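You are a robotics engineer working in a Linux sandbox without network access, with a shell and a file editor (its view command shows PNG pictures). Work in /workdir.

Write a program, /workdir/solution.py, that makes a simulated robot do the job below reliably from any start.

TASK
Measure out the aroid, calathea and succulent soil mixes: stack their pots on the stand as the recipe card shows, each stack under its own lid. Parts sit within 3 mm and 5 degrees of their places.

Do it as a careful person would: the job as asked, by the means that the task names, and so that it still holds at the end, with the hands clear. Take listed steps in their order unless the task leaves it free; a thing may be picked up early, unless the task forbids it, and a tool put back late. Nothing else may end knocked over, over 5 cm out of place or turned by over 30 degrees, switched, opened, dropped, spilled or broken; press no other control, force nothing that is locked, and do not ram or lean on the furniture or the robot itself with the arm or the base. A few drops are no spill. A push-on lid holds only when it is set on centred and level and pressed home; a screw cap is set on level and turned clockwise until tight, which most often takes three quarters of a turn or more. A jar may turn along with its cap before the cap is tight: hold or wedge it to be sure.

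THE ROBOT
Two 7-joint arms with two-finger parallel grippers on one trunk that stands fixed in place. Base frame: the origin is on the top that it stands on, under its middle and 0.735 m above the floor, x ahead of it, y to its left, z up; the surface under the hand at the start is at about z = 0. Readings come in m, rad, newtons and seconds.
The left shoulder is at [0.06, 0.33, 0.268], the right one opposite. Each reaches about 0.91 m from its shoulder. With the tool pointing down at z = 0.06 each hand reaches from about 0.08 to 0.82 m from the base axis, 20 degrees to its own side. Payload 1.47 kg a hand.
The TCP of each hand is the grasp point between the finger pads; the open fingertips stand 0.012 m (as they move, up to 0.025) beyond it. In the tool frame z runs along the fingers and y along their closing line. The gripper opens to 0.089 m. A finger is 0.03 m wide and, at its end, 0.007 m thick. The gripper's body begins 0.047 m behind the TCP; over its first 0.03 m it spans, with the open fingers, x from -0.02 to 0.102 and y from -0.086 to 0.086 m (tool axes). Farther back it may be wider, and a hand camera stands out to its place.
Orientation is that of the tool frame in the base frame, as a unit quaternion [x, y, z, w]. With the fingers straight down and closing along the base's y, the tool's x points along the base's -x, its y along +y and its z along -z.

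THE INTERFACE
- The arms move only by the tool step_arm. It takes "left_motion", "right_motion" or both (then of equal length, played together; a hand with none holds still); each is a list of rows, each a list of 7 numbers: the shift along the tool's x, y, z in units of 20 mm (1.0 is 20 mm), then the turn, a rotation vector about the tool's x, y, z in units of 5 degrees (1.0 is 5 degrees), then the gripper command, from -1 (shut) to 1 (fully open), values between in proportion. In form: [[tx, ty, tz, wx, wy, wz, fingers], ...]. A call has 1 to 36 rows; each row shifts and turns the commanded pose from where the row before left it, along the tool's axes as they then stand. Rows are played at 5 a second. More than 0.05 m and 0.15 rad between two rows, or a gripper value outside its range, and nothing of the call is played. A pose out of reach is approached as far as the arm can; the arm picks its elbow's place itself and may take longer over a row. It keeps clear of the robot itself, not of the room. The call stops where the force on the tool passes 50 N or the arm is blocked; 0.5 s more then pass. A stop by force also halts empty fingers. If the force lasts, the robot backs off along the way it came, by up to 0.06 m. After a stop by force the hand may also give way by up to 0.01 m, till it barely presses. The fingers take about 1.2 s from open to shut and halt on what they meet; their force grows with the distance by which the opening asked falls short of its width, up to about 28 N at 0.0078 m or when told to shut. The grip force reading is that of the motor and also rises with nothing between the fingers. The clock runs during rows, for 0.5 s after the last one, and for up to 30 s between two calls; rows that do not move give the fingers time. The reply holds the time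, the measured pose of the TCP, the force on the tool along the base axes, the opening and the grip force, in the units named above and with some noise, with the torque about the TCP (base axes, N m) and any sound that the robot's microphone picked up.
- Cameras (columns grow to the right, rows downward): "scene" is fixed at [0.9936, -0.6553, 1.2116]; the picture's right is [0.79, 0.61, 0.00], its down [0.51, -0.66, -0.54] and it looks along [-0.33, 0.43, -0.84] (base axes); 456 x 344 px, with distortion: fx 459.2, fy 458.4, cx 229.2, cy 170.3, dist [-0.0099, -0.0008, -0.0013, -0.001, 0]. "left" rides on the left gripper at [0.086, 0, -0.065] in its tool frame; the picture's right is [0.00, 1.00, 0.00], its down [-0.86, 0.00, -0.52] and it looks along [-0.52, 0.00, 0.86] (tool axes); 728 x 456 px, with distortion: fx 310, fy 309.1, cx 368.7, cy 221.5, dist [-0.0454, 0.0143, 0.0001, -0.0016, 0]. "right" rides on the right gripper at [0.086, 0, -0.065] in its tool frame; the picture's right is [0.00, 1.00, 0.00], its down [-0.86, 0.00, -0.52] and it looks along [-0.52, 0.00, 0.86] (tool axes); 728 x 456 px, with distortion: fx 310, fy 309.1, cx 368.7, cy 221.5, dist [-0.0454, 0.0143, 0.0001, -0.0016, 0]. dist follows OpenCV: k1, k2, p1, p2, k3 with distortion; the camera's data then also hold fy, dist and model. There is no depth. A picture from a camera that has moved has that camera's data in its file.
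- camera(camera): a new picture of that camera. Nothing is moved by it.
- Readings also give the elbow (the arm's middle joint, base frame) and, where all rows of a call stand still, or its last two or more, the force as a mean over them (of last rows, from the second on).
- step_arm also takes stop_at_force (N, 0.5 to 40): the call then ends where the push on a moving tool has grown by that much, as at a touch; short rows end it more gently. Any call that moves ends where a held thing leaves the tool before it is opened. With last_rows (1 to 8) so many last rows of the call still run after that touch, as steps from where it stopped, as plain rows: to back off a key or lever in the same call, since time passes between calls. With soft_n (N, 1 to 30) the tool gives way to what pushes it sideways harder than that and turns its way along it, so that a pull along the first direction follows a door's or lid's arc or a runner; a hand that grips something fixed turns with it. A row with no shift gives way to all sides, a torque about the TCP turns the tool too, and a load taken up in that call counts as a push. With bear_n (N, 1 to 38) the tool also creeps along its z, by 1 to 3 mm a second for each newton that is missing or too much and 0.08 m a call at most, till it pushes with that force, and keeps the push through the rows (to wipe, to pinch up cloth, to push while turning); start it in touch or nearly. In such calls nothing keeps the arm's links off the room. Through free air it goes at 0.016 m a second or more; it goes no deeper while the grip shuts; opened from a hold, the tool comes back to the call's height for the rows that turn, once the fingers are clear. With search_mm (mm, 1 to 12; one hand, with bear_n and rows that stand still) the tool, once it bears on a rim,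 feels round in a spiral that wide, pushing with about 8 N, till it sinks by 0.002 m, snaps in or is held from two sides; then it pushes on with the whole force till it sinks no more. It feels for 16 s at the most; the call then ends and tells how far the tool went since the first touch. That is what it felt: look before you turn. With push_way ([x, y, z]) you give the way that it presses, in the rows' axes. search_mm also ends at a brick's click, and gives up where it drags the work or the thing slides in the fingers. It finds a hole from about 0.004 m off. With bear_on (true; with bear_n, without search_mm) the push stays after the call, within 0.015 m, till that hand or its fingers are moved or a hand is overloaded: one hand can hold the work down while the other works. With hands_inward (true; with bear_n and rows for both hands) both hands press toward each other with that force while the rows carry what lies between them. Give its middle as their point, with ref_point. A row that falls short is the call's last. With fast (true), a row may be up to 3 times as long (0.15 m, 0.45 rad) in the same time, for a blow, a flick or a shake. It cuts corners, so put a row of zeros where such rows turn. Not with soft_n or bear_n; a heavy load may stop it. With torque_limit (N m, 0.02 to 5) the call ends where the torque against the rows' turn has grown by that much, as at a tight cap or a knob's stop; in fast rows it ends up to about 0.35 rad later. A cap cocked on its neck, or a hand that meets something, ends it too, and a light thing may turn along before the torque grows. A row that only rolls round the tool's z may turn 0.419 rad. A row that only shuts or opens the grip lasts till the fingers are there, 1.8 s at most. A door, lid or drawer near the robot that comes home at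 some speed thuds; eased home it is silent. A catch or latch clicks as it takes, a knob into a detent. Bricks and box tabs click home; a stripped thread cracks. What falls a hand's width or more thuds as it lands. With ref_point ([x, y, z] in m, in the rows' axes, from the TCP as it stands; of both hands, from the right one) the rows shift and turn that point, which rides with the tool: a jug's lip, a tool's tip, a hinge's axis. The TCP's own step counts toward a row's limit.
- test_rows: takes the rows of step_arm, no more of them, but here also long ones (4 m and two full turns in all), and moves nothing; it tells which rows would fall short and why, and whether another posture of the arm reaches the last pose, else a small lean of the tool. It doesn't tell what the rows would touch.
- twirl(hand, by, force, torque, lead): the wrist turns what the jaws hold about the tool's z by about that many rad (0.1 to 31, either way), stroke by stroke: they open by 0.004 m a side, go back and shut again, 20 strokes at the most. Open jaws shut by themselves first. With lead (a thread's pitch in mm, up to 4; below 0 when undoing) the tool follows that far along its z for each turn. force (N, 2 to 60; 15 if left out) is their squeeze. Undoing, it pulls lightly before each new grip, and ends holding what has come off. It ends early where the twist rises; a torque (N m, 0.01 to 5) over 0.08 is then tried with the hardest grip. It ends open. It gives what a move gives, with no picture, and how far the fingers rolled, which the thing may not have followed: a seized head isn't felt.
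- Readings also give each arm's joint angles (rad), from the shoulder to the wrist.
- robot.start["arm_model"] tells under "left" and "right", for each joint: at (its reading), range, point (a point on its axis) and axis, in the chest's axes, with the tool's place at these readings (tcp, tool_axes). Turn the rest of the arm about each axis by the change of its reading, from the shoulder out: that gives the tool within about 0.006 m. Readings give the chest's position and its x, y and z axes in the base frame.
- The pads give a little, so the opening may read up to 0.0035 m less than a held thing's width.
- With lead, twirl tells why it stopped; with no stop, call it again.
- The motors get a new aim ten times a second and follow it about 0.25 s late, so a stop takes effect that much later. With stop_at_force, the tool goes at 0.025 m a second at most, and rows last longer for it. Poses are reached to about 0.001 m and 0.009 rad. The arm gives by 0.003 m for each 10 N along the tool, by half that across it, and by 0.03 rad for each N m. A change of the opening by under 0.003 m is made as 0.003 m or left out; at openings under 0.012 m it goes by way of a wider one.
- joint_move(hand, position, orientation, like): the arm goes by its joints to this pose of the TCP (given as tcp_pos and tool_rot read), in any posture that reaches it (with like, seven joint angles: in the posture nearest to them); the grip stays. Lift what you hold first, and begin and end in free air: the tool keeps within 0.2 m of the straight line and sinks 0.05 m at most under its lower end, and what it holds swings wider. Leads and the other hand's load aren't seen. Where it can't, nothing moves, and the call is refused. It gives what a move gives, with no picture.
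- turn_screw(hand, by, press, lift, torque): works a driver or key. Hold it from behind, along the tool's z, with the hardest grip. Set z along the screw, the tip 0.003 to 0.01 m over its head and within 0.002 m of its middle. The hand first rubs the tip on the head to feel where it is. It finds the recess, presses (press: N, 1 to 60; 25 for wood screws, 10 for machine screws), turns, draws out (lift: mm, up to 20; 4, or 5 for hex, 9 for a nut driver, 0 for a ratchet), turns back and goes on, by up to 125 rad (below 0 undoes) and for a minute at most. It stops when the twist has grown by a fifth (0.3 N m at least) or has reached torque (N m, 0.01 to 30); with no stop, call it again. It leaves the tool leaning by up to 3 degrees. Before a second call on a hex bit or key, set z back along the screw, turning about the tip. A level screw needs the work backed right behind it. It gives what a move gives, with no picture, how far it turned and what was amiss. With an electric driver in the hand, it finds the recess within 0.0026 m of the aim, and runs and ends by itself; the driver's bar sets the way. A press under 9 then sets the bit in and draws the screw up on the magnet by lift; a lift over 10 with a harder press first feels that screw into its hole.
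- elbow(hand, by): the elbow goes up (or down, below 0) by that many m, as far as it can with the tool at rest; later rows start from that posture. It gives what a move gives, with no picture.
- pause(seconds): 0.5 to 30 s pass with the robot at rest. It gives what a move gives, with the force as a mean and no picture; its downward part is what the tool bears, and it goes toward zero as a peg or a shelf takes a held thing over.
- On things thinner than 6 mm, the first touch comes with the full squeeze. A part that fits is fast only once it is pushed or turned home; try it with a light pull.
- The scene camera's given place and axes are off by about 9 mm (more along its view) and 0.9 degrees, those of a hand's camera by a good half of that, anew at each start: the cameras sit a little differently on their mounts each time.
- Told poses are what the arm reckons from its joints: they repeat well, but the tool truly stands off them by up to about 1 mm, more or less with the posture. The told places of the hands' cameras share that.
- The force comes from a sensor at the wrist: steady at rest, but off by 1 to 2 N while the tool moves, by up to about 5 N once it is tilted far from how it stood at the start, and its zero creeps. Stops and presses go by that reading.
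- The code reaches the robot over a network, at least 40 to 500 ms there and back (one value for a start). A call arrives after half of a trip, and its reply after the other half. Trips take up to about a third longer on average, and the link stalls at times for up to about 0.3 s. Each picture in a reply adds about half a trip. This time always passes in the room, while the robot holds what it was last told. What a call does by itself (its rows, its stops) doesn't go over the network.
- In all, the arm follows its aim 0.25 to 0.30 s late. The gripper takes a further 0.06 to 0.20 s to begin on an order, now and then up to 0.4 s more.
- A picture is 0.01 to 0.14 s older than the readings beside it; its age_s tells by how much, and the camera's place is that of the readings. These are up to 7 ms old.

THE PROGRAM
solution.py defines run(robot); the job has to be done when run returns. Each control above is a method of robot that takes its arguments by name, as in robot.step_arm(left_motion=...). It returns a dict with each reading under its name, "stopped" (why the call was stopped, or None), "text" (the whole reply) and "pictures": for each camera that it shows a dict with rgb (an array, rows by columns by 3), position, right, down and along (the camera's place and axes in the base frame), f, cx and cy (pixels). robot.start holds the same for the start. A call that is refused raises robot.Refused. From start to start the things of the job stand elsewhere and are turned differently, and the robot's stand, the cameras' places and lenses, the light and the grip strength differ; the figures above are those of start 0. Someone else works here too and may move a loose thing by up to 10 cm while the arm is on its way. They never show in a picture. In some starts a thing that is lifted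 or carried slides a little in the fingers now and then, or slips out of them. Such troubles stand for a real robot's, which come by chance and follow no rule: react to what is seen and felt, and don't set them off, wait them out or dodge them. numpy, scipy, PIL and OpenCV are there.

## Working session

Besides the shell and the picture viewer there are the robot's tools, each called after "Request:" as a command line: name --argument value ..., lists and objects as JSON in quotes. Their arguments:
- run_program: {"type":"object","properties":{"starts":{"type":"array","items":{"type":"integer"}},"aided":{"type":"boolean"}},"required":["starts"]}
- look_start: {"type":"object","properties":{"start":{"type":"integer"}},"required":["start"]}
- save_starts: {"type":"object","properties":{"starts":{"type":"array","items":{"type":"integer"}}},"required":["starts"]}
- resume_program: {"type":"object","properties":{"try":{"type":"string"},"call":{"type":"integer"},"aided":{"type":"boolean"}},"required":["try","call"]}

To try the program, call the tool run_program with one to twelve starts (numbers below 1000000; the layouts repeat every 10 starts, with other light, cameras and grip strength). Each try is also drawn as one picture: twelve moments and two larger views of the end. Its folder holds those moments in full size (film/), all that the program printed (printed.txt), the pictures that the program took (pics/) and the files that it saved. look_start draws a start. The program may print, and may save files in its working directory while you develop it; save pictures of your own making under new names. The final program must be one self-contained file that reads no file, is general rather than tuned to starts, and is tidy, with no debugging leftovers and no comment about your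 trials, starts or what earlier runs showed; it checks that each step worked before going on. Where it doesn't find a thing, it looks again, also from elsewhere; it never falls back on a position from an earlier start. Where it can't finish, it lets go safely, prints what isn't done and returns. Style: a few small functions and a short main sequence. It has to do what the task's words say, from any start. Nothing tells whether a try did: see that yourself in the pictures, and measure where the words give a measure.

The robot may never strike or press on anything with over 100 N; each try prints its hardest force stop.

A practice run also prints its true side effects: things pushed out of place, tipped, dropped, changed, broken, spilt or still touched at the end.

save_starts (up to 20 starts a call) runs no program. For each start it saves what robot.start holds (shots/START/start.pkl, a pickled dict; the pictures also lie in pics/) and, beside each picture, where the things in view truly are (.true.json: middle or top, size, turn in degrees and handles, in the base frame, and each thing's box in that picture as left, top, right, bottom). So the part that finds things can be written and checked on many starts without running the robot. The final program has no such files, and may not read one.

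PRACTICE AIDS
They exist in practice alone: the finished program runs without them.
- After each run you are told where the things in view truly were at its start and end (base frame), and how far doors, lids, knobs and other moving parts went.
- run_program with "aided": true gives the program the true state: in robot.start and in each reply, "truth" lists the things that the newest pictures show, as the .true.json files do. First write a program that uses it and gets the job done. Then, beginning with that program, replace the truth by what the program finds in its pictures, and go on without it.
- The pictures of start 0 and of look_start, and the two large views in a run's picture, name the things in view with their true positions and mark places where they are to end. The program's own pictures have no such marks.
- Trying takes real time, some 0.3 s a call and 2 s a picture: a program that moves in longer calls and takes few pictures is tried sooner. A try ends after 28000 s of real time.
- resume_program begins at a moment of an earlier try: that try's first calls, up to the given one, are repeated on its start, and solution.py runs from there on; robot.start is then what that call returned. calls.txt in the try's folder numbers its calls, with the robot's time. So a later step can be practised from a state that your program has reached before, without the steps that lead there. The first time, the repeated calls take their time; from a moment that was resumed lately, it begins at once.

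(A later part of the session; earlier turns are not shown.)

```bash
cd /workdir; ls; ls runs; cat src/a_head.py src/e_arm.py
```

```text
__pycache__
dev
pics
runs
shots
solution.py
src
start0
v
002_start0
003_start0
004_start0
005_start0
006_start20
006_start22
006_start24
006_start25
006_start26
006_start29
006_start31
006_start33
007_start21
007_start25
007_start31
008_start21
008_start22
009_start21
009_start22
"""Stacks the soil pots on the stand as the recipe card shows, each stack under its lid."""
from dataclasses import dataclass, replace
from functools import cached_property

import cv2
import numpy as np
from scipy.optimize import least_squares, linear_sum_assignment, minimize
from scipy.spatial.transform import Rotation

MIXES = ("aroid", "calathea", "succulent")          # their rings and lids: green, purple, yellow
FILLS = ("coir", "bark", "perlite", "grit", "charcoal")
LEVEL, UP = np.eye(3)[:2], np.eye(3)[2]

RADIUS = 0.026          # of a pot or lid
POT_HEIGHT = 0.036
LID_HEIGHT = 0.020
FOOT = 0.006            # how deep a pot or lid sits in the one below
RING_RADIUS = 0.025
MAT_Z = 0.009
STAND_Z = MAT_Z + 0.024
RING_Z = STAND_Z + FOOT / 2
CAMERA_AT = np.array([0.086, 0.0, -0.065])          # tool frame
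WIDE_OPEN, GRASP_OPENING, RELEASE_OPENING = 0.0888, 0.072, 0.068
GRASP_HEIGHT = 0.031    # of the TCP over a held thing's foot
FRONT_X = 0.5           # in front of the stand
CARRY_Z, CARRY_STRIDE = 0.095, 0.03


def unit(v):
    return v / np.linalg.norm(v, axis=-1, keepdims=True)


def circle(n):
    a = np.linspace(0, 2 * np.pi, n, endpoint=False)
    return np.stack([np.cos(a), np.sin(a), 0 * a], -1)


def lattice(*axes):
    return np.stack(np.meshgrid(*axes, indexing="ij"), -1)


def span(half, step):
    return np.arange(-round(half / step), round(half / step) + 1) * step


def patch(middle, half_x, half_y, step):
    """A level grid of points around middle."""
    return lattice(span(half_x, step), span(half_y, step), [0.0])[:, :, 0] + middle


def apart(a, b):
    """The level distance between points."""
    return np.linalg.norm(a[..., :2] - b[..., :2], axis=-1)


class Setback(Exception):
    """A step did not work out."""


# ---------------------------------------------------------------- the arms
# A pose is (x, y, z, yaw, pitch) in m and degrees, fingers down. At yaw 180 the camera is
# on the far side of the hand and looks back toward the robot; positive pitch raises it.

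def tool_axes(poses):
    return Rotation.from_euler("ZY", poses[..., 3:] + [0, 180], degrees=True).as_matrix()


def lifted(pose, by):
    return pose + [0, 0, by, 0, 0]


def at_least(pose, height):
    return lifted(pose, max(height - pose[2], 0))


def line(start, goal, stride=0.04):
    """Poses from start (left out) to goal, no more than one row apart."""
    rows = max(np.linalg.norm(goal[:3] - start[:3]) / stride, np.linalg.norm(goal[3:] - start[3:]) / 7.5, 1)
    return np.linspace(start, goal, int(np.ceil(rows)) + 1)[1:]


class Arm:
    def __init__(self, robot, hand):
        self.robot, self.hand, self.side = robot, hand, 1 if hand == "left" else -1
        self.width = WIDE_OPEN          # the opening asked for
        self.mount = np.zeros(6)        # the camera's mount error
        self.rings = None               # the stand's rings as this arm sees them
        self.held = None                # in the tool frame
        self.note(robot.start)

    def note(self, reply):
        self.tcp, self.turn, self.joints, self.opening = (
            np.array(reply[f"{self.hand}_{key}"]) for key in ("tcp_pos", "tool_rot", "joint angles", "opening"))
        self.tool = Rotation.from_quat(self.turn).as_matrix()
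        yaw = self.side * np.degrees(np.arctan2(-self.tool[0, 1], self.tool[1, 1]))
        self.pose = np.r_[self.tcp, self.side * ((yaw + 30) % 360 - 30), np.degrees(np.arcsin(self.tool[2, 0]))]

    def mirrored(self, x, y, z, yaw=180, pitch=0):
        """A pose given for the left arm, for this arm."""
        return np.array([x, self.side * y, z, self.side * yaw, pitch])

    def play(self, poses, **options):
        """Runs through the poses; tells why it stopped early, if it did."""
        turns = Rotation.from_matrix([self.tool, *tool_axes(poses)])
        shifts = turns[:-1].inv().apply(np.diff([self.tcp, *poses[:, :3]], axis=0))
        rows = np.c_[shifts / 0.02, (turns[:-1].inv() * turns[1:]).as_rotvec(degrees=True) / 5,
                     np.full(len(poses), 2 * self.width / WIDE_OPEN - 1)]
        for first in range(0, len(rows), 36):
            reply = self.robot.step_arm(**{f"{self.hand}_motion": rows[first:first + 36].tolist()}, **options)
            self.note(reply)
            if reply["stopped"]:
                return reply["stopped"]
        return None

    def move(self, *goals, stride=0.04):
        """Goes through free air, resting a moment at each goal."""
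        legs = [np.r_[line(start, goal, stride), [goal]] for start, goal in zip((self.pose, *goals), goals)]
        stopped = self.play(np.concatenate(legs))
        if stopped or np.linalg.norm(self.tcp - goals[-1][:3]) > 0.015:
            raise Setback(stopped or "a place was out of reach")

    def settle(self, goal, within=0.0004):
        for _ in range(4):
            self.move(goal)
            if apart(self.tcp, goal) < within:
                break

    def feel(self, goal, stride, force):
        """Goes toward goal until it touches something; tells whether it did."""
        return self.play(line(self.pose, goal, stride), stop_at_force=force) is not None

    def fingers(self, width):
        self.width = width
        self.play(np.tile(self.pose, (6, 1)))

    def turn_shoulder(self):
        """Turns the shoulder inward, with the hand at rest: turned outward, its housing reaches the card."""
        like = self.joints + (0.6 - self.joints[0]) * np.array([1, 0, -1, 0, 0, 0, 0])
        self.note(self.robot.joint_move(hand=self.hand, position=self.tcp.tolist(), orientation=self.turn.tolist(),
                                        like=like.tolist()))

    def look(self):
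        picture = self.robot.camera(camera=self.hand)["pictures"][self.hand]
        return View(picture, self.tcp, self.tool, self.opening, self.mount)

    def in_room(self, thing):
        return moved(thing, self.tool, self.tcp)

    def in_hand(self, thing):
        return moved(thing, self.tool.T, -self.tool.T @ self.tcp)

    def pose_for(self, foot):
        """The pose that stands the held thing upright with its foot there."""
        pose = self.mirrored(0, 0, 0, 180, np.degrees(np.arcsin(self.held.axis[0])))
        return np.r_[foot - tool_axes(pose) @ self.held.foot, pose[3:]]

    def outline(self):
        """Points on the gripper and on what it holds, in the tool frame."""
        half = (RADIUS if self.held else self.width / 2)
        boxes = [((-0.015, 0.015), (half, half + 0.009), (0.024, -0.01)),          # finger
                 ((-0.016, 0.016), (half, half + 0.018), (-0.018, -0.035)),
                 ((-0.02, 0.02), (half, half + 0.044), (-0.04, -0.08)),            # linkage
                 ((-0.032, 0.032), (0, 0.054), (-0.047, -0.16)),                   # body
                 ((0.04, 0.104), (0, 0.02), (-0.045, -0.11)),                      # camera
                 ((-0.059, -0.03), (0, 0.024), (-0.078, -0.15))]
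        points = np.concatenate([lattice(*(np.linspace(*ends, 3) for ends in box)).reshape(-1, 3) for box in boxes])
        points = np.r_[points, points * [1, -1, 1]]
        return np.r_[points, self.held.foot + RADIUS * circle(12)] if self.held else points
```

```bash
cd /workdir; cat src/f_table.py src/g_job.py src/z_dev.py; cat dev/build.sh
```

```text
# ---------------------------------------------------------------- the table

class Table:
    """What is known to stand on the table."""

    def __init__(self):
        self.card = np.array([0.32, 0.0, 0.0])
        self.rings = np.zeros((0, 3))
        self.stacks = [[] for _ in MIXES]
        self.loose = []

    def gaps(self, points, but=None):
        """How far each point is from the nearest thing."""
        x, y, yaw = self.card
        ahead, across = np.moveaxis((points[..., :2] - [x, y]) @ [[np.cos(yaw), -np.sin(yaw)], [np.sin(yaw), np.cos(yaw)]], -1, 0)
        z = points[..., 2]
        gaps = [np.max([ahead * np.cos(CARD_LEAN) + z * np.sin(CARD_LEAN), abs(across) - CARD_HALF_WIDTH,
                        z - CARD_LENGTH * np.cos(CARD_LEAN)], 0), z - MAT_Z + 0.02]
        for ring in self.rings:
            gaps.append(np.maximum((abs(points[..., :2] - ring[:2] - [0.009, 0]) - [0.056, 0.064]).max(-1), z - STAND_Z - FOOT))
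        for thing in self.loose + sum(self.stacks, []):
            if thing is not but:
                lean = np.sin(np.radians(thing.tilt))
                gaps.append(np.maximum(apart(points, thing.middle) - RADIUS - lean * thing.height / 2,
                                       z - thing.top[2] - lean * RADIUS))
        return np.min(gaps, 0)

    def room(self, arm, poses, but=None):
        """For each pose, how far the gripper and its load stay from everything."""
        return self.gaps(poses[:, None, :3] + arm.outline() @ tool_axes(poses).transpose(0, 2, 1), but).min(1)

    def seat(self, arm, mix):
        """Where the foot of the next part of a stack belongs, as this arm sees it."""
        stack = self.stacks[mix]
        off_ring = stack[-1].top - self.rings[mix] if stack else np.zeros(3)
        return np.r_[(arm.rings[mix] + off_ring / 2)[:2], STAND_Z + len(stack) * (POT_HEIGHT - FOOT)]


def travel(arm, table, goal, stride=0.04):
    """Goes up, across and down to goal, by the lowest way that is clear."""
    front = np.r_[max(FRONT_X + 0.02, arm.tcp[0]), arm.pose[1:]]
    for height in np.arange(0.07, 0.32, 0.01):
        for way in ([arm.pose, goal], [arm.pose, front, goal]):
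            way = [at_least(pose, height) for pose in way]
            if min(table.room(arm, line(a, b, 0.015)).min() for a, b in zip(way, way[1:])) > 0.014:
                return arm.move(*way, goal, stride=stride)
    return arm.move(at_least(arm.pose, 0.32), at_least(goal, 0.32), goal, stride=stride)


def park(arm, table):
    if arm.joints[0] < 0.3:
        travel(arm, table, arm.mirrored(0.42, 0.33, 0.3))
        arm.turn_shoulder()
    travel(arm, table, arm.mirrored(0.42, 0.48, 0.3))


def look_from(arm, table, pose):
    travel(arm, table, pose)
    return arm.look()


def look_over(arm, table, point, yaw=180):
    """A picture of a point from nearly straight above, from as near as there is room."""
    pose = np.r_[point + 0.09 * UP, arm.side * yaw, 0]
    pose[:3] -= 0.05 * tool_axes(pose)[:, 0]
    poses = np.array([lifted(pose, by) for by in np.arange(0, 0.2, 0.01)])
    return look_from(arm, table, poses[np.argmax(table.room(arm, poses) > 0.016)])


SURVEY = [(0.47, 0.08, 0.27, 90), (0.48, 0.32, 0.27, 90), (0.5, 0.42, 0.27, 180), (0.45, 0.42, 0.27, 260),
          (0.47, 0.16, 0.27, 260), (0.5, 0.12, 0.27, 180), (0.37, 0.3, 0.27, 180)]


def overview(arm, table, attempt):
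    """Pictures of the arm's side of the table, from other places at each attempt."""
    aside = 0.03 * circle(5)[2 * attempt % 5] * (attempt > 0)
    return [look_from(arm, table, arm.mirrored(x + aside[0], y + aside[1], z, yaw, 15)) for x, y, z, yaw in SURVEY]


def find_stand(arm, table):
    """Finds the rings, and from them the error of the arm's camera; returns its overview pictures."""
    for attempt in range(3):
        first = look_from(arm, table, np.array([0.39 + 0.03 * attempt, 0.04, 0.27, arm.side * 180, 25]))
        rings = [find_ring(first, mix, np.array([0.42, 0.04, RING_Z]), 0.25) for mix in range(3)]
        if any(ring is None for ring in rings):
            continue
        close = [look_over(arm, table, ring + 0.01 * UP) for ring in rings]
        turned = [look_over(arm, table, rings[1] + rise * UP, yaw) for rise, yaw in ((0.02, 260), (0.12, 225), (0.02, 90))]
        wide = overview(arm, table, attempt)
        found = calibrate([first] + close + turned + wide, np.array(rings))
        if found:
            arm.mount, arm.rings = found
            table.rings = arm.rings
            return wide
    raise Setback("the stand was not found")


def find_recipe(arm, table):
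    """Reads the card until two readings agree."""
    readings = []
    for y in (0.06, 0.0, 0.1, 0.03, -0.03):
        view = look_from(arm, table, np.array([0.41, y, 0.325, arm.side * 180, -32]))
        pose = find_card(view)
        recipe = read_card(view, pose)
        if recipe and recipe in readings:
            table.card = pose
            return recipe
        readings.append(recipe)
    raise Setback("the card could not be read")


def find_things(table, views, wanted):
    """The loose things in the pictures, named after the wanted parts that they look like."""
    things, table.loose = [], []
    for place in round_places(views, patch(np.array([0.45, 0.0, 0.036]), 0.21, 0.6, 0.0015), 0.11):
        unlike = unlikeness(views, place)
        if table.gaps(place) > -0.02 and min(unlike.values()) < 2 and apart(table.rings, place).min() > 0.04:
            thing = fit_resting(views, Thing(min(unlike, key=unlike.get) in MIXES, place, UP))
            if thing.score > 0.28:
                things.append(thing)
    things = [a for a in things if not any(apart(a.middle, b.middle) < 0.04 and b.score > a.score for b in things)]
    costs = np.array([[unlike[name] for name in wanted]
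                      for unlike in (unlikeness(views, t.top - (not t.lid) * 0.009 * t.axis) for t in things)])
    costs = np.minimum(costs.reshape(len(things), len(wanted)), 1.8)
    for row, column in zip(*linear_sum_assignment(costs)):
        if costs[row, column] < 1.8 and things[row].lid == (wanted[column] in MIXES):
            things[row].name = wanted[column]
    return things


# ---------------------------------------------------------------- picking and placing

def grasp_pose(thing, yaw):
    x, y, z = thing.middle + thing.axis * 0.004
    return np.array([x, y, max(z - 0.004 + GRASP_HEIGHT - thing.height / 2, MAT_Z + 0.028), yaw, 0])


def best_grasp(arm, table, thing):
    """The grasp with most room; a leaning thing is taken across its lean."""
    outward = np.degrees(np.arctan2(arm.side * thing.top[1] - 0.33, thing.top[0] - 0.06))
    yaws = np.arange(60, 301, 15)
    if thing.tilt > 5:
        yaws = (arm.side * np.degrees(np.arctan2(thing.axis[1], thing.axis[0])) % 180) + np.array([0, 180])
    poses = np.array([grasp_pose(thing, arm.side * yaw) for yaw in yaws])
    merit = np.minimum(table.room(arm, poses, thing), 0.02) - 2e-5 * abs(yaws - 180) - (abs(yaws - 180 - outward) > 115)
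    return poses[merit.argmax()]


def refit(views, thing):
    """The thing's pose from close pictures; it has to be where it was."""
    found = fit_resting(views, thing) if thing.foot[2] < STAND_Z - 0.01 else fit(views, thing, np.eye(3), LEVEL)
    if found.score < 0.22 or apart(found.top, thing.top) > 0.012:
        raise Setback(f"the {thing.name} was no longer in its place")
    return found


def see_held(arm, near):
    """The held thing's pose in the tool frame, as the camera sees it now."""
    view, thing = arm.look(), arm.in_room(near)
    ray, across = unit(thing.top - view.place), arm.tool[:, 1]
    shifts = [3 * ray, np.cross(ray, across), 0.5 * across]
    return arm.in_hand(fit([view], thing, shifts, [1.5 * across], reach=(4, 12, 1, 7)))


def pick(arm, table, thing):
    arm.width = GRASP_OPENING
    pose = best_grasp(arm, table, thing)
    above = look_over(arm, table, thing.top, arm.side * pose[3])
    found = refit([above], thing)
    over = at_least(grasp_pose(found, pose[3]), found.top[2] + 0.035 + RADIUS * np.sin(np.radians(found.tilt)))
    beside = look_from(arm, table, over)
    found = refit([above, beside], found)
    if found.tilt == 0:
        found = fit([above], found, LEVEL)
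    if fit([beside], found, LEVEL).score < 0.6 * found.score:
        raise Setback(f"the {thing.name} was no longer in its place")
    pose = grasp_pose(found, pose[3])
    arm.settle(np.r_[pose[:2], over[2:]], 0.001)
    if arm.feel(pose, 0.005, 5):
        raise Setback(f"a finger met something beside the {thing.name}")
    arm.fingers(0)
    table.loose.remove(thing)
    if not abs(arm.opening - 2 * RADIUS) < 0.004:
        raise Setback(f"the {thing.name} was not gripped")
    arm.held = arm.in_hand(found)
    arm.held = replace(arm.held, top=arm.held.top * [1, 0, 1], axis=unit(arm.held.axis * [1, 0, 1]))
    arm.seen = see_held(arm, arm.held)
    if arm.seen.score < 0.3 or np.linalg.norm(arm.seen.top - arm.held.top) > 0.005:
        raise Setback(f"the {thing.name} was gripped badly")


def check_held(arm):
    """Follows a slide of the held thing in the fingers; returns how far its foot slid."""
    seen = see_held(arm, arm.seen)
    if seen.score < 0.3:
        raise Setback(f"the {arm.held.name} was not in the fingers as it should be")
    slid = seen.foot - arm.seen.foot
    ray = unit(seen.top - CAMERA_AT)
    if np.linalg.norm(slid - ray * (ray @ slid)) < 0.0006 and np.linalg.norm(slid) < 0.002:
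        return 0.0
    arm.held = replace(arm.held, top=arm.held.top + (seen.top - arm.seen.top) * [1, 0, 1],
                       axis=unit(arm.held.axis + seen.axis - arm.seen.axis))
    arm.seen = seen
    return np.linalg.norm(slid)


def let_go(arm):
    """Opens the fingers and rises clear of what they held."""
    arm.held = None
    arm.fingers(RELEASE_OPENING)
    arm.move(lifted(arm.pose, 0.05))


def set_down(arm, table):
    """Stands the held thing upright on a free spot of the mat."""
    spots = patch(np.r_[FRONT_X + 0.04, table.rings[1, 1] + arm.side * 0.15, MAT_Z], 0.04, 0.18, 0.02).reshape(-1, 3)
    room = table.room(arm, np.array([arm.pose_for(spot) for spot in spots]))
    spot = spots[np.argmax(np.minimum(room, 0.02) - 0.01 * apart(spots, arm.tcp))]
    travel(arm, table, arm.pose_for(spot + 0.015 * UP), CARRY_STRIDE)
    arm.feel(arm.pose_for(spot - 0.012 * UP), 0.002, 3)
    thing = arm.in_room(arm.held)
    let_go(arm)
    table.loose.append(replace(thing, top=np.r_[thing.top[:2], MAT_Z + thing.height], axis=UP))


def insert(arm, seat):
    """Lowers the held thing into its seat, trying places around it where it lands on the rim."""
    for offset in np.r_[[[0, 0, 0]], 0.0012 * circle(6), 0.0024 * circle(10)]:
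        arm.settle(arm.pose_for(seat + offset + (FOOT + 0.003) * UP))
        touched = arm.feel(arm.pose_for(seat + offset - 0.004 * UP), 0.001, 3)
        if arm.in_room(arm.held).foot[2] < seat[2] + 0.003:
            return touched
        arm.move(lifted(arm.pose, 0.005))
        check_held(arm)
    return False


def place(arm, table, mix):
    seat = table.seat(arm, mix)
    over = arm.pose_for(seat + (FOOT + 0.016) * UP)
    front = np.r_[FRONT_X, over[1], CARRY_Z, over[3:]]
    travel(arm, table, front if over[2] > CARRY_Z + 0.02 else over, CARRY_STRIDE)
    if over[2] > CARRY_Z + 0.02:
        arm.move(at_least(front, over[2]), over, stride=CARRY_STRIDE)
    check_held(arm)
    if not insert(arm, seat):
        raise Setback(f"the {arm.held.name} did not go into its seat")
    thing = arm.in_room(arm.held)
    let_go(arm)
    return thing


def check_stack(arm, table, mix, thing):
    """Looks whether thing sits on its stack; if it sits there askew, it counts as loose."""
    seat = table.seat(arm, mix)
    expected = replace(thing, top=seat + thing.height * UP, axis=UP)
    views = [look_over(arm, table, expected.top)]
    views.append(look_from(arm, table, np.r_[expected.top + 0.055 * UP, arm.side * 180, 0]))
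    seated = fit(views[:1], expected, LEVEL, reach=(3, 3))
    free = fit(views, fit(views, expected, 1.5 * np.eye(3), reach=(8, 8, 6)), np.eye(3), LEVEL)
    seated.score = fit(views, seated, np.eye(3)).score
    if seated.score > max(0.22, 0.8 * free.score) and apart(seated.top, seat) < 0.003:
        table.stacks[mix].append(replace(seated, top=seated.top - arm.rings[mix] + table.rings[mix]))
    elif free.score > 0.25:
        table.loose.append(free)
    else:
        raise Setback(f"the {thing.name} was not on its stack")


# ---------------------------------------------------------------- the job

def missing(table, recipe):
    """The parts still to place as (mix, name): the pots level by level, then the lids."""
    parts = [(name in MIXES, level * (name in FILLS), mix, name) for mix in range(3)
             for level, name in enumerate(recipe[mix] + [MIXES[mix]]) if level >= len(table.stacks[mix])]
    return [part[2:] for part in sorted(parts)]


def survey(arms, table, recipe, attempt):
    views = []
    for arm, other in (arms, arms[::-1]):
        park(other, table)
        arm.width = WIDE_OPEN
        views += overview(arm, table, attempt)
    table.loose = find_things(table, views, [name for _, name in missing(table, recipe)])


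def add_part(arms, table, mix, name):
    """Fetches the nearest part of that name and puts it on the mix's stack."""
    things = [thing for thing in table.loose if thing.name == name]
    if not things:
        raise Setback(f"no {name} was found")
    thing = min(things, key=lambda t: apart(t.top, table.rings[1]))
    arm, other = arms if thing.top[1] > 0 else arms[::-1]
    if other.side * other.tcp[1] < 0.45 or other.tcp[2] < 0.28:
        park(other, table)
    pick(arm, table, thing)
    if abs(arm.held.axis[0]) > 0.08:
        set_down(arm, table)
    else:
        check_stack(arm, table, mix, place(arm, table, mix))


def back_off(arm, table):
    """After a setback: sets down what is still held, and opens the hand in free air."""
    arm.play(np.tile(arm.pose, (3, 1)))
    if arm.held and abs(arm.opening - 2 * RADIUS) < 0.004 and arm.tcp[2] > 0.05:
        set_down(arm, table)
    else:
        let_go(arm)


def run(robot):
    arms, table = [Arm(robot, "left"), Arm(robot, "right")], Table()
    views = []
    for arm in arms:
        arm.move(arm.mirrored(0.42, 0.33, 0.3))
        park(arm, table)
    for arm in arms:
        views += find_stand(arm, table)
        if arm is arms[0]:
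            recipe = find_recipe(arm, table)
            park(arm, table)
    table.loose = find_things(table, views, [name for _, name in missing(table, recipe)])
    setbacks = 0
    while missing(table, recipe) and setbacks < 5:
        try:
            add_part(arms, table, *missing(table, recipe)[0])
        except Setback as setback:
            setbacks += 1
            print(f"Looking again: {setback}.")
            for arm in arms:
                if arm.tcp[2] < 0.28:
                    back_off(arm, table)
            survey(arms, table, recipe, setbacks)
    for arm in arms:
        park(arm, table)
    print("left:", missing(table, recipe))


# ================= development only
import pickle as _pk, time as _tm, traceback as _tb
np.set_printoptions(precision=1, suppress=True, linewidth=200)
_LOG, _SH, _ST = open("log.txt", "w"), [], {"t": 0, "calls": 0, "j1": {}}
def _log(*a): print("%4d %5.0f" % (_ST["calls"], _ST["t"]), *a, file=_LOG, flush=True)
def _d(t): return "%s top%s tilt%.0f s%.2f" % (t.name, t.top * 1000, t.tilt, t.score)
def _h(t): return "foot%s pitch%.1f s%.2f" % (t.foot * 1000, np.degrees(np.arcsin(t.axis[0])), t.score)
_note = Arm.note
def note(self, reply):
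    _note(self, reply); _ST["t"] = reply.get("time_s", 0); self.reply = reply
    _ST["j1"][self.hand] = min(_ST["j1"].get(self.hand, 9), self.joints[0])
    if "text" in reply and _ST["t"]: _ST["calls"] += 1
    if reply.get("stopped") and "push" not in reply["stopped"]: _log("STOP", self.hand, reply["stopped"], self.tcp * 1000, self.opening)
Arm.note = note
def look(self):
    o = self.robot.camera(camera=self.hand); p = o["pictures"][self.hand]; _ST["calls"] += 1
    import sys
    f, tags = sys._getframe(1), []
    while f and len(tags) < 6: tags.append(f.f_code.co_name); f = f.f_back
    _SH.append(dict({k: v for k, v in p.items() if k != "rgb"}, jpg=cv2.imencode(".png", p["rgb"], [cv2.IMWRITE_PNG_COMPRESSION, 1])[1], hand=self.hand, tag=[t for t in tags if t not in ("w", "<listcomp>")],
                    truth=o.get("truth"), tcp=self.tcp, rot=self.tool, opening=self.opening, mount=self.mount, call=_ST["calls"], j=self.joints,
                    held=self.held and self.in_room(self.held).__dict__))
    if self.held and o.get("truth"):
        m = self.in_room(self.held).middle; t = min(o["truth"], key=lambda t: np.linalg.norm(t["centre"] - m))
        _log("      truth-held", self.tool.T @ (t["centre"] - m) * 1000, "tilt", t["tilt"])
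    return View(p, self.tcp, self.tool, self.opening, self.mount)
Arm.look = look
_feel = Arm.feel
def feel(self, goal, stride, force):
    r = _feel(self, goal, stride, force)
    if r or self.held: _log("   feel", r, "tcp-goal", (self.tcp - goal[:3]) * 1000, "F", np.array(self.reply[self.hand + "_force"]), "foot z %.1f" % (self.in_room(self.held).foot[2] * 1000) if self.held else "")
    return r
Arm.feel = feel
def _wrap(name, before=None, after=None):
    f = globals()[name]
    def w(*a, **k):
        if before: _log(name, before(*a))
        try: r = f(*a, **k)
        except Setback as e:
            _log("SETBACK in", name, e, "pic", len(_SH)); raise
        if after: _log("  ", name, "->", after(r, *a))
        return r
    globals()[name] = w
_wrap("find_stand", None, lambda r, arm, t: (arm.hand, arm.mount * 1000, arm.rings.ravel() * 1000))
_wrap("find_recipe", None, lambda r, arm, t: (r, t.card * 1000))
_wrap("find_things", None, lambda r, *a: "pic %d\n" % len(_SH) + "\n".join("        " + _d(t) for t in r))
_wrap("pick", lambda arm, t, th: "%s %s pic %d" % (arm.hand, _d(th), len(_SH)), lambda r, arm, *a: "yaw %.0f op %.1f j1 %.2f held %s" % (arm.pose[3], arm.opening * 1000, arm.joints[0], _h(arm.held)))
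_wrap("refit", None, lambda r, *a: _d(r))
_wrap("see_held", None, lambda r, *a: _h(r))
_wrap("set_down", lambda arm, t: arm.hand)
_wrap("place", lambda arm, t, mix: "mix %d seat %s" % (mix, t.seat(arm, mix) * 1000))
_wrap("check_stack", None, lambda r, arm, t, mix, th: "n=%d " % len(t.stacks[mix]) + (t.stacks[mix] and "%s off %s" % (_d(t.stacks[mix][-1]), (t.stacks[mix][-1].top - t.rings[mix])[:2] * 1000) or ""))
_run = run
def run(robot):
    try: _run(robot)
    except Exception:
        _log(_tb.format_exc()); print(_tb.format_exc()[-600:])
    _log("END j1", _ST["j1"], "cpu %.0f" % _tm.process_time()); _pk.dump(_SH, open("shots.pkl", "wb"))
#!/bin/bash
cd /workdir
if [ "$1" = final ]; then cat src/[a-y]_*.py > solution.py; else cat src/[a-z]_*.py > solution.py; fi
python3 -m py_compile solution.py && wc -l solution.py
```

```bash
cd /workdir; cat src/b_view.py src/c_fit.py src/d_card.py
```

```text
# ---------------------------------------------------------------- pictures

class View:
    """A hand camera's picture, with the camera's place corrected by its mount error."""

    def __init__(self, picture, tcp, tool, opening, mount):
        self.picture, self.tcp, self.tool, self.opening = picture, tcp, tool, opening
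        self.rgb = picture["rgb"].astype(np.float32)
        axes = np.array([picture["right"], picture["down"], picture["along"]]).T
        self.told_axes = Rotation.from_matrix(axes).as_matrix()
        self.remount(mount)

    def remount(self, mount):
        self.place = self.picture["position"] + self.told_axes @ mount[:3]
        self.axes = self.told_axes @ Rotation.from_rotvec(mount[3:]).as_matrix()
        return self

    def pixels(self, points):
        local = (points - self.place) @ self.axes
        depth = np.maximum(local[..., 2], 1e-3)
        x, y = local[..., 0] / depth, local[..., 1] / depth
        k1, k2, p1, p2, k3 = self.picture["dist"]
        r = np.minimum(x * x + y * y, 3.0)
        scale = 1 + r * (k1 + r * (k2 + r * k3))
        u = x * scale + 2 * p1 * x * y + p2 * (r + 2 * x * x)
        v = y * scale + 2 * p2 * x * y + p1 * (r + 2 * y * y)
        p = self.picture
        return np.stack([p["f"] * u + p["cx"], p["fy"] * v + p["cy"]], -1)

    def sample(self, image, points):
        """The image's values where the points show; zero outside the picture."""
        return read(image, self.pixels(points))

    def follows(self, curves, detail):
        """For each curve: the sum of the edge strength along it, and how many of its pieces show."""
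        uv = self.pixels(curves)
        middles, (du, dv) = (uv[:, 1:] + uv[:, :-1]) / 2, np.moveaxis(unit(np.diff(uv, axis=1) + 1e-9), -1, 0)
        edge = read(self.edges[detail], middles)
        return np.array([edge[..., 0] * (du * du - dv * dv) + edge[..., 1] * 2 * du * dv, read(self.clear, middles)]).sum(2)

    @cached_property
    def clear(self):
        """1 where the open gripper does not hide the room."""
        mask = np.ones(self.rgb.shape[:2], np.float32)
        if self.opening < 2 * RADIUS + 0.004:
            return mask
        inner, tip = self.opening / 2 - 0.001, tip_length(self.opening) + 0.002
        for side in (-1, 1):
            for corners in ([(inner, tip), (inner + 0.01, tip), (inner, tip - 0.05), (inner + 0.02, tip - 0.045)],
                            [(inner, tip - 0.045), (inner + 0.022, tip - 0.04), (inner + 0.045, -0.06), (0.02, -0.055)],
                            [(0, -0.044), (0.055, -0.044), (0, -0.06), (0.055, -0.06)]):
                box = np.array([(x, side * y, z) for x in (-0.017, 0.017) for y, z in corners])
                hull = cv2.convexHull(self.pixels(self.tcp + box @ self.tool.T).astype(np.int32))
                cv2.fillConvexPoly(mask, hull, 0)
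        return mask

    @cached_property
    def edges(self):
        """The edge field, from coarse to fine."""
        field = edge_field(self.rgb) * self.clear[..., None]
        return [cv2.GaussianBlur(field, (0, 0), blur) for blur in (2.5, 1.2)] + [field]


def read(image, uv):
    values = cv2.remap(image, uv.astype(np.float32).reshape(-1, uv.shape[-2], 2), None, cv2.INTER_LINEAR)
    return values.reshape(uv.shape[:-1] + image.shape[2:])


def edge_field(rgb):
    """Edge strength (0 to 1) times the cosine and sine of twice the edge's direction."""
    light = np.log(cv2.GaussianBlur(rgb, (0, 0), 0.8) + 15)
    dx, dy = (cv2.Sobel(light, cv2.CV_32F, *order, scale=1 / 8) for order in ((1, 0), (0, 1)))
    xx, yy, xy = ((a * b).sum(2) for a, b in ((dx, dx), (dy, dy), (dx, dy)))
    return np.dstack([yy - xx, -2 * xy]) / np.sqrt((xx + yy + 0.03 ** 2) * (xx + yy + 0.2 ** 2))[..., None]


def tip_length(opening):
    """How far the fingertips stand beyond the TCP."""
    return np.sqrt(0.055 ** 2 - (opening / 2 - 0.009) ** 2) - 0.029


def tint(rgb, mix):
    """How much a colour leans toward that of a mix's ring."""
    r, g, b = np.moveaxis(rgb + 8, -1, 0)
    yellow = np.maximum((np.minimum(r, g) - b) / (abs(np.maximum(r, g) - b) + 15), 0.3)
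    return ((g - r) / (g + r), (b - g) / (b + g), yellow)[mix]


# ---------------------------------------------------------------- the stand

def find_ring(view, mix, near, reach):
    """The middle of a mix's ring, taken to lie level with near, or None."""
    grid = patch(near, reach + 0.034, reach + 0.034, 0.001)
    radii = np.linalg.norm(patch(0, 0.034, 0.034, 0.001), axis=2)
    pattern = np.exp(-((radii - RING_RADIUS) / 0.0025) ** 2).astype(np.float32)
    match = cv2.matchTemplate(tint(view.sample(view.rgb, grid), mix), pattern, cv2.TM_CCOEFF,
                              mask=(radii < 0.034).astype(np.float32))
    i, j = np.unravel_index(match.argmax(), match.shape)
    middle, rays, steps = grid[i + 34, j + 34], circle(72), RING_RADIUS + span(0.0076, 0.0002)
    for _ in range(2):
        values = tint(view.sample(view.rgb, middle + rays[:, None] * steps[:, None]), mix)
        low, high = np.median(values[:, [0, 1, -2, -1]]), np.median(values.max(1))
        weights = np.clip((values - low) / (high - low + 1e-6) * 2.5 - 0.75, 0, 1)
        found = weights @ steps / (weights.sum(1) + 1e-9)
        fit = least_squares(lambda q: q[0] + rays[:, :2] @ q[1:] - found, [RING_RADIUS, 0, 0],
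                            loss="cauchy", f_scale=0.0002)
        middle = middle + [fit.x[1], fit.x[2], 0]
    good = np.mean(abs(fit.fun) < 0.0006) > 0.75 and abs(fit.x[0] - RING_RADIUS) < 0.003 and high - low > 0.08
    return middle if good else None


def calibrate(views, rings):
    """The camera's mount error and the rings' middles that explain all the views."""
    mount = np.zeros(6)

    def unpack(q):
        return q[:6], np.c_[q[6:12].reshape(3, 2), [RING_Z, RING_Z, q[12]]]

    def misses(q):
        error, middles = unpack(q)
        return np.concatenate([view.remount(error).pixels(middles[mix]) - uv for view, mix, uv in seen]
                              + [error[:3] * 20, error[3:] * 20])

    for reach in (0.035, 0.02, 0.008):
        found = [(view, mix, find_ring(view.remount(mount), mix, rings[mix], reach))
                 for view in views for mix in range(3)]
        seen = [(view, mix, view.pixels(middle)) for view, mix, middle in found if middle is not None]
        if len(seen) < 6:
            return None
        fit = least_squares(misses, np.r_[mount, rings[:, :2].ravel(), rings[2, 2]],
                            loss="soft_l1", f_scale=0.5, x_scale=0.001)
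        mount, rings = unpack(fit.x)
    for view in views:
        view.remount(mount)
    return (mount, rings) if len(seen) >= 1.5 * len(views) and np.median(abs(fit.fun)) < 0.8 else None



# ---------------------------------------------------------------- pots and lids

# Visible arcs: radius, depth under the top, and from and to which angle off the camera's side.
POT_EDGES = [(0.026, 0.0012, 0, 360), (0.026, 0.0087, -72, 72), (0.026, 0.0085, 108, 252)]
LID_EDGES = [(0.0263, 0.0017, 0, 360), (0.0265, 0.0142, -60, 60)]


@dataclass(eq=False)
class Thing:
    """A pot or lid: the middle of its top, and its axis from foot to top."""
    lid: bool
    top: np.ndarray
    axis: np.ndarray
    score: float = 0.0
    name: str = ""

    @property
    def height(self):
        return LID_HEIGHT if self.lid else POT_HEIGHT

    @property
    def foot(self):
        return self.top - self.axis * self.height

    @property
    def middle(self):
        return self.top - self.axis * self.height / 2

    @property
    def tilt(self):
        return np.degrees(np.arccos(np.clip(self.axis[2], -1, 1)))


def moved(thing, turn, shift):
    return replace(thing, top=turn @ thing.top + shift, axis=turn @ thing.axis)


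def outline(view, lid, tops, axes):
    """Curves of the edges that a pot (its label's two borders) or a lid shows, for each pose."""
    side = unit(np.cross(axes, view.place - tops + 1e-7))
    frame = np.stack([np.cross(side, axes), side, axes], 1)
    curves = []
    for radius, depth, start, end in LID_EDGES if lid else POT_EDGES:
        a = np.radians(np.arange(start, end + 1, 4))
        curves.append(tops[:, None] + np.c_[radius * np.cos(a), radius * np.sin(a), 0 * a - depth] @ frame)
    return curves


def agreement(views, lid, tops, axes, detail):
    """How well the pictures' edges follow the outline, for each pose."""
    along, shown = sum(view.follows(curve, detail) for view in views for curve in outline(view, lid, tops, axes))
    return along / np.maximum(shown, 100)


def fit(views, thing, shifts, turns=(), reach=None):
    """The best pose near thing's, shifted only along shifts and turned only about turns.

    With reach (a number of 1 mm steps for each shift and turn) that whole range is searched first."""
    ways = np.array([np.r_[s, 0, 0, 0] for s in shifts] + [np.r_[0, 0, 0, t / RADIUS] for t in turns])
    near, top, axis = [[0, -1, 1]] * len(ways), thing.top, thing.axis
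    stages = [([span(r, 1) for r in reach], 0, 0.001, 1)] if reach else []
    for steps, detail, size, rounds in stages + [(near, 1, 0.001, 8), (near, 2, 0.0004, 8), (near, 2, 0.00015, 8)]:
        moves = lattice(*steps).reshape(-1, len(ways)) @ ways * size
        for _ in range(rounds):
            tops, axes = top + moves[:, :3], unit(axis + np.cross(moves[:, 3:], axis))
            scores = agreement(views, thing.lid, tops, axes, detail)
            top, axis = tops[scores.argmax()], axes[scores.argmax()]
            if scores.argmax() == 0:
                break
    return replace(thing, top=top, axis=axis, score=scores.max())


def fit_resting(views, thing):
    """The pose of a thing near this one that stands on the mat, or leans on something."""
    guess = replace(thing, top=np.r_[thing.top[:2], MAT_Z + thing.height], axis=UP)
    upright = fit(views, guess, 1.5 * LEVEL, reach=(7, 7))
    leaning = [fit(views, replace(guess, top=upright.top - 0.003 * UP, axis=unit(UP + 0.35 * way)), 1.5 * LEVEL, reach=(4, 4))
               for way in circle(8)]
    if thing.tilt > 5:
        leaning.append(fit(views, thing, LEVEL))
    best = fit(views, max(leaning, key=lambda t: t.score), np.eye(3), LEVEL)
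    return best if best.tilt > 8 and best.score > 1.25 * upright.score else upright


def round_places(views, grid, threshold):
    """The points of a level 1.5 mm grid around which the pictures show a pot-sized circle, best first."""
    x, y, _ = np.moveaxis(patch(0, 0.033, 0.033, 0.0015), -1, 0)
    angle, ring = np.arctan2(y, x), np.exp(-((np.hypot(x, y) - RADIUS + 0.0005) / 0.002) ** 2)
    seen = [cv2.erode(view.sample(view.clear, grid), np.ones((5, 5))) for view in views]
    field = sum(edge_field(view.sample(view.rgb, grid)) * mask[..., None] for view, mask in zip(views, seen))
    votes = []
    for sector in (0, np.pi / 3, 2 * np.pi / 3):
        weight = ring * np.cos(angle - sector) ** 8
        weight /= weight.sum()
        along = (cv2.filter2D(field[..., 0], -1, weight * np.cos(2 * angle))
                 - cv2.filter2D(field[..., 1], -1, weight * np.sin(2 * angle)))
        votes.append(along / np.maximum(cv2.filter2D(sum(seen), -1, weight), 1))
    votes = np.min(votes, 0)
    peaks = (votes == cv2.dilate(votes, np.ones((25, 25)))) & (votes > threshold)
    return grid[peaks][np.argsort(-votes[peaks])]


# How the middle of a top differs from the mat, in logarithms: brightness, red over green,
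# green over blue, and the spread of brightness; each with its usual scatter.
LOOKS = {"coir": ((-0.71, 0.27, -0.03, 0.13), (0.2, 0.05, 0.03, 0.06)),
         "bark": ((-0.57, 0.36, 0.16, 0.37), (0.2, 0.06, 0.04, 0.1)),
         "perlite": ((0.15, 0.01, -0.1, 0.18), (0.2, 0.03, 0.025, 0.06)),
         "grit": ((-0.05, 0.07, 0.0, 0.39), (0.2, 0.03, 0.025, 0.1)),
         "charcoal": ((-0.89, 0.02, -0.12, 0.23), (0.2, 0.03, 0.03, 0.08)),
         "aroid": ((-0.4, -0.56, 0.34, 0.7), (0.25, 0.17, 0.15, 0.3)),
         "calathea": ((0.0, 0.34, -0.59, 0.34), (0.2, 0.12, 0.15, 0.2)),
         "succulent": ((-0.05, 0.22, 1.05, 0.17), (0.25, 0.08, 0.2, 0.15))}


def unlikeness(views, middle):
    """For each name in LOOKS, how unlike it the top at middle looks in the views with least glare."""
    disc = (middle + circle(24)[:, None] * np.linspace(0.003, 0.014, 12)[:, None]).reshape(-1, 3)
    mat = patch(np.array([0.5, 0.03, MAT_Z]), 0.13, 0.36, 0.005)
    looks = []
    for view in views:
        if view.sample(view.clear, disc).min() > 0.99 and unit(view.place - middle)[2] > 0.6:
            light = np.log(view.sample(view.rgb, disc) + 5)
            ground = np.median(view.sample(view.rgb, mat)[view.sample(view.clear, mat) > 0.99], 0)
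            r, g, b = np.median(light, 0) - np.log(ground + 5)
            looks.append([(r + g + b) / 3, r - g, g - b, np.ptp(np.percentile(light.mean(1), [15, 85]))])
    darker = np.array(sorted(looks)[:(len(looks) + 1) // 2] or [[9] * 4])
    return {name: np.log(1 + (((darker - mean) / scatter) ** 2).sum(1) / 4).mean() for name, (mean, scatter) in LOOKS.items()}


# ---------------------------------------------------------------- the recipe card

CARD_HALF_WIDTH, CARD_LENGTH, CARD_LEAN = 0.212, 0.304, np.radians(30)
CARD_COLUMNS, CARD_ROW = (-0.132, 0.0, 0.132), 0.0393
PRINT = {"coir": (0.52, 0.33, 0.27), "bark": (1.0, 0.63, 0.25), "perlite": (1.03, 1.05, 1.08),
         "grit": (0.63, 0.66, 0.7), "charcoal": (0.23, 0.23, 0.24), "aroid": (0.33, 0.6, 0.4),
         "calathea": (0.59, 0.39, 0.73), "succulent": (0.98, 0.85, 0.27)}       # as parts of the paper's colour


def on_card(poses, across, up):
    """Points of the card's face, for poses (x, y, yaw) of the middle of its lower edge."""
    x, y, yaw = np.moveaxis(poses[..., None], -2, 0)
    back = up * np.sin(CARD_LEAN)
    return np.stack(np.broadcast_arrays(x - across * np.sin(yaw) - back * np.cos(yaw),
                                        y + across * np.cos(yaw) - back * np.sin(yaw), up * np.cos(CARD_LEAN)), -1)


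def find_card(view):
    """The pose at which the card's border and its columns' borders fit the picture best."""
    t = np.linspace(0, 1, 13)
    lines = [(CARD_HALF_WIDTH * (2 * t - 1), up) for up in (0.0, 0.011, CARD_LENGTH)]
    lines += [(side * CARD_HALF_WIDTH, CARD_LENGTH * t) for side in (-1, 1)]
    lines += [(column + side * 0.0595, 0.04 + 0.15 * t) for column in CARD_COLUMNS for side in (-1, 1)]
    pose = np.array([0.28, 0.0, 0.0])
    for detail, reach, step in ((0, (0.07, 0.16, 0.27), (0.005, 0.005, 0.03)), (1, (0.005, 0.005, 0.03), (0.001, 0.001, 0.006))):
        poses = pose + lattice(*map(span, reach, step)).reshape(-1, 3)
        scores = np.concatenate([sum(view.follows(on_card(part, *line), detail)[0] for line in lines)
                                 for part in np.array_split(poses, 4)])
        pose = poses[scores.argmax()]
    return pose


def read_card(view, pose):
    """Each mix's fillings from the bottom up, or None if a column makes no sense."""
    def colours(across, up, half_width, half_height):
        spot = patch(np.array([across, up, 0]), half_width, half_height, 0.001).reshape(-1, 3)
        return view.sample(view.rgb, on_card(pose, spot[:, 0], spot[:, 1]))

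    def ink(across, up):
        """The print colour that covers most of a strip."""
        paper = np.mean([np.percentile(colours(across + side, up, 0.003, 0.008), 75, 0) for side in (-0.067, 0.067)], 0)
        shades = colours(across, up, 0.056, 0.008) / paper
        shares = {name: np.mean(np.linalg.norm(shades - PRINT[name], axis=1) < 0.19) for name in PRINT}
        return max(shares, key=shares.get) if max(shares.values()) > 0.2 else None

    recipe = {}
    for column in CARD_COLUMNS:
        fills = []
        for up in 0.0365 + CARD_ROW * np.arange(6):
            lid = ink(column, up + 0.011)
            if lid in MIXES and set(fills) <= set(FILLS):
                recipe[lid] = fills
                break
            fills.append(ink(column, up + 0.027))
    return [recipe[mix] for mix in MIXES] if len(recipe) == len(MIXES) else None
```

```bash
cd /workdir; ls runs/009_start21; tail -60 runs/009_start21/log.txt | cut -c1-220; tail -12 runs/009_start21/calls.txt | cut -c1-300
```

```text
calls.txt
film
film.png
log.txt
pics
printed.txt
shots.pkl
solution.py
 146   294 STOP left stopped in row 12 (left hand): the force on the tool changed by as much as was asked; the commanded pose now lies on the row's line, as far along as the tool got [402.1 -77.2  94.7] 0.0521
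 146   294    feel True tcp-goal [ 0.2 -0.3  4.5] F [0.  0.5 0.2] foot z 63.5
 152   302    check_stack -> n=2 bark top[402.6 -77.1  99. ] tilt0 s0.54 off [-0.4 -0.5]
 152   302 pick left coir top[620.4 213.   45. ] tilt0 s0.56 pic 54
 154   306    refit -> coir top[620.5 212.8  45. ] tilt0 s0.58
 156   309    refit -> coir top[620.9 212.8  45. ] tilt0 s0.55
 160   315       truth-held [ 0.3 -0.4 -0. ] tilt 0
 160   315    see_held -> foot[-0.5  0.1 31.7] pitch0.2 s0.64
 160   315    pick -> yaw 180 op 51.6 j1 0.67 held foot[-0.6  0.  30.8] pitch-0.1 s0.59
 160   315 place mix 1 seat [401.9  14.8  63. ]
 163   321       truth-held [-0.4  0.  -0.6] tilt 0
 163   321    see_held -> foot[ 0.2  0.8 31.4] pitch-0.3 s0.56
 165   325 STOP left stopped in row 10 (left hand): the force on the tool changed by as much as was asked; the commanded pose now lies on the row's line, as far along as the tool got [402.1  14.6  94.3] 0.0516
 165   325    feel True tcp-goal [ 0.  -0.2  4.8] F [0.1 0.7 0.1] foot z 63.8
 171   333    check_stack -> n=2 coir top[402.9  14.8  99. ] tilt0 s0.60 off [-0.1 -0.9]
 171   333 pick left coir top[495.6 318.8  45. ] tilt0 s0.61 pic 60
 173   337    refit -> coir top[496.  318.8  45. ] tilt0 s0.64
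 175   340    refit -> coir top[496.  318.8  45. ] tilt0 s0.32
 175   340 SETBACK in pick the coir was no longer in its place pic 62
 209   410 STOP right stopped in row 10 (right hand): the arm was blocked (upper arm on something outside); the commanded pose is now the measured one [ 347.4 -316.3  267.4] 0.0888
 209   410 Traceback (most recent call last):
  File "solution.py", line 821, in run
    add_part(arms, table, *missing(table, recipe)[0])
    ~~~~~~~~^^^^^^^^^^^^^^^^^^^^^^^^^^^^^^^^^^^^^^^^^
  File "solution.py", line 790, in add_part
    pick(arm, table, thing)
    ~~~~^^^^^^^^^^^^^^^^^^^
  File "solution.py", line 871, in w
    try: r = f(*a, **k)
             ~^^^^^^^^^
  File "solution.py", line 669, in pick
    raise Setback(f"the {thing.name} was no longer in its place")
<run_path>.Setback: the coir was no longer in its place

During handling of the above exception, another exception occurred:

Traceback (most recent call last):
  File "solution.py", line 888, in run
    try: _run(robot)
         ~~~~^^^^^^^
  File "solution.py", line 828, in run
    survey(arms, table, recipe, setbacks)
    ~~~~~~^^^^^^^^^^^^^^^^^^^^^^^^^^^^^^^
  File "solution.py", line 777, in survey
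    views += overview(arm, table, attempt)
             ~~~~~~~~^^^^^^^^^^^^^^^^^^^^^
  File "solution.py", line 570, in overview
    return [look_from(arm, table, arm.mirrored(x + aside[0], y + aside[1], z, yaw, 15)) for x, y, z, yaw in SURVEY]
            ~~~~~~~~~^^^^^^^^^^^^^^^^^^^^^^^^^^^^^^^^^^^^^^^^^^^^^^^^^^^^^^^^^^^^^^^^^^
  File "solution.py", line 551, in look_from
    travel(arm, table, pose)
    ~~~~~~^^^^^^^^^^^^^^^^^^
  File "solution.py", line 539, in travel
    return arm.move(*way, goal, stride=stride)
           ~~~~~~~~^^^^^^^^^^^^^^^^^^^^^^^^^^^
  File "solution.py", line 443, in move
    raise Setback(stopped or "a place was out of reach")
<run_path>.Setback: stopped in row 10 (right hand): the arm was blocked (upper arm on something outside); the commanded pose is now the measured one

 209   410 END j1 {'left': np.float64(-0.431), 'right': np.float64(-0.209)} cpu 32
198 386.7 s camera
199 390.0 s step_arm
200 390.2 s camera
201 394.6 s step_arm
202 394.9 s camera
203 398.9 s step_arm
204 399.1 s camera
205 402.4 s step_arm
206 402.6 s camera
207 406.6 s step_arm
208 406.8 s camera
209 409.6 s step_arm
```

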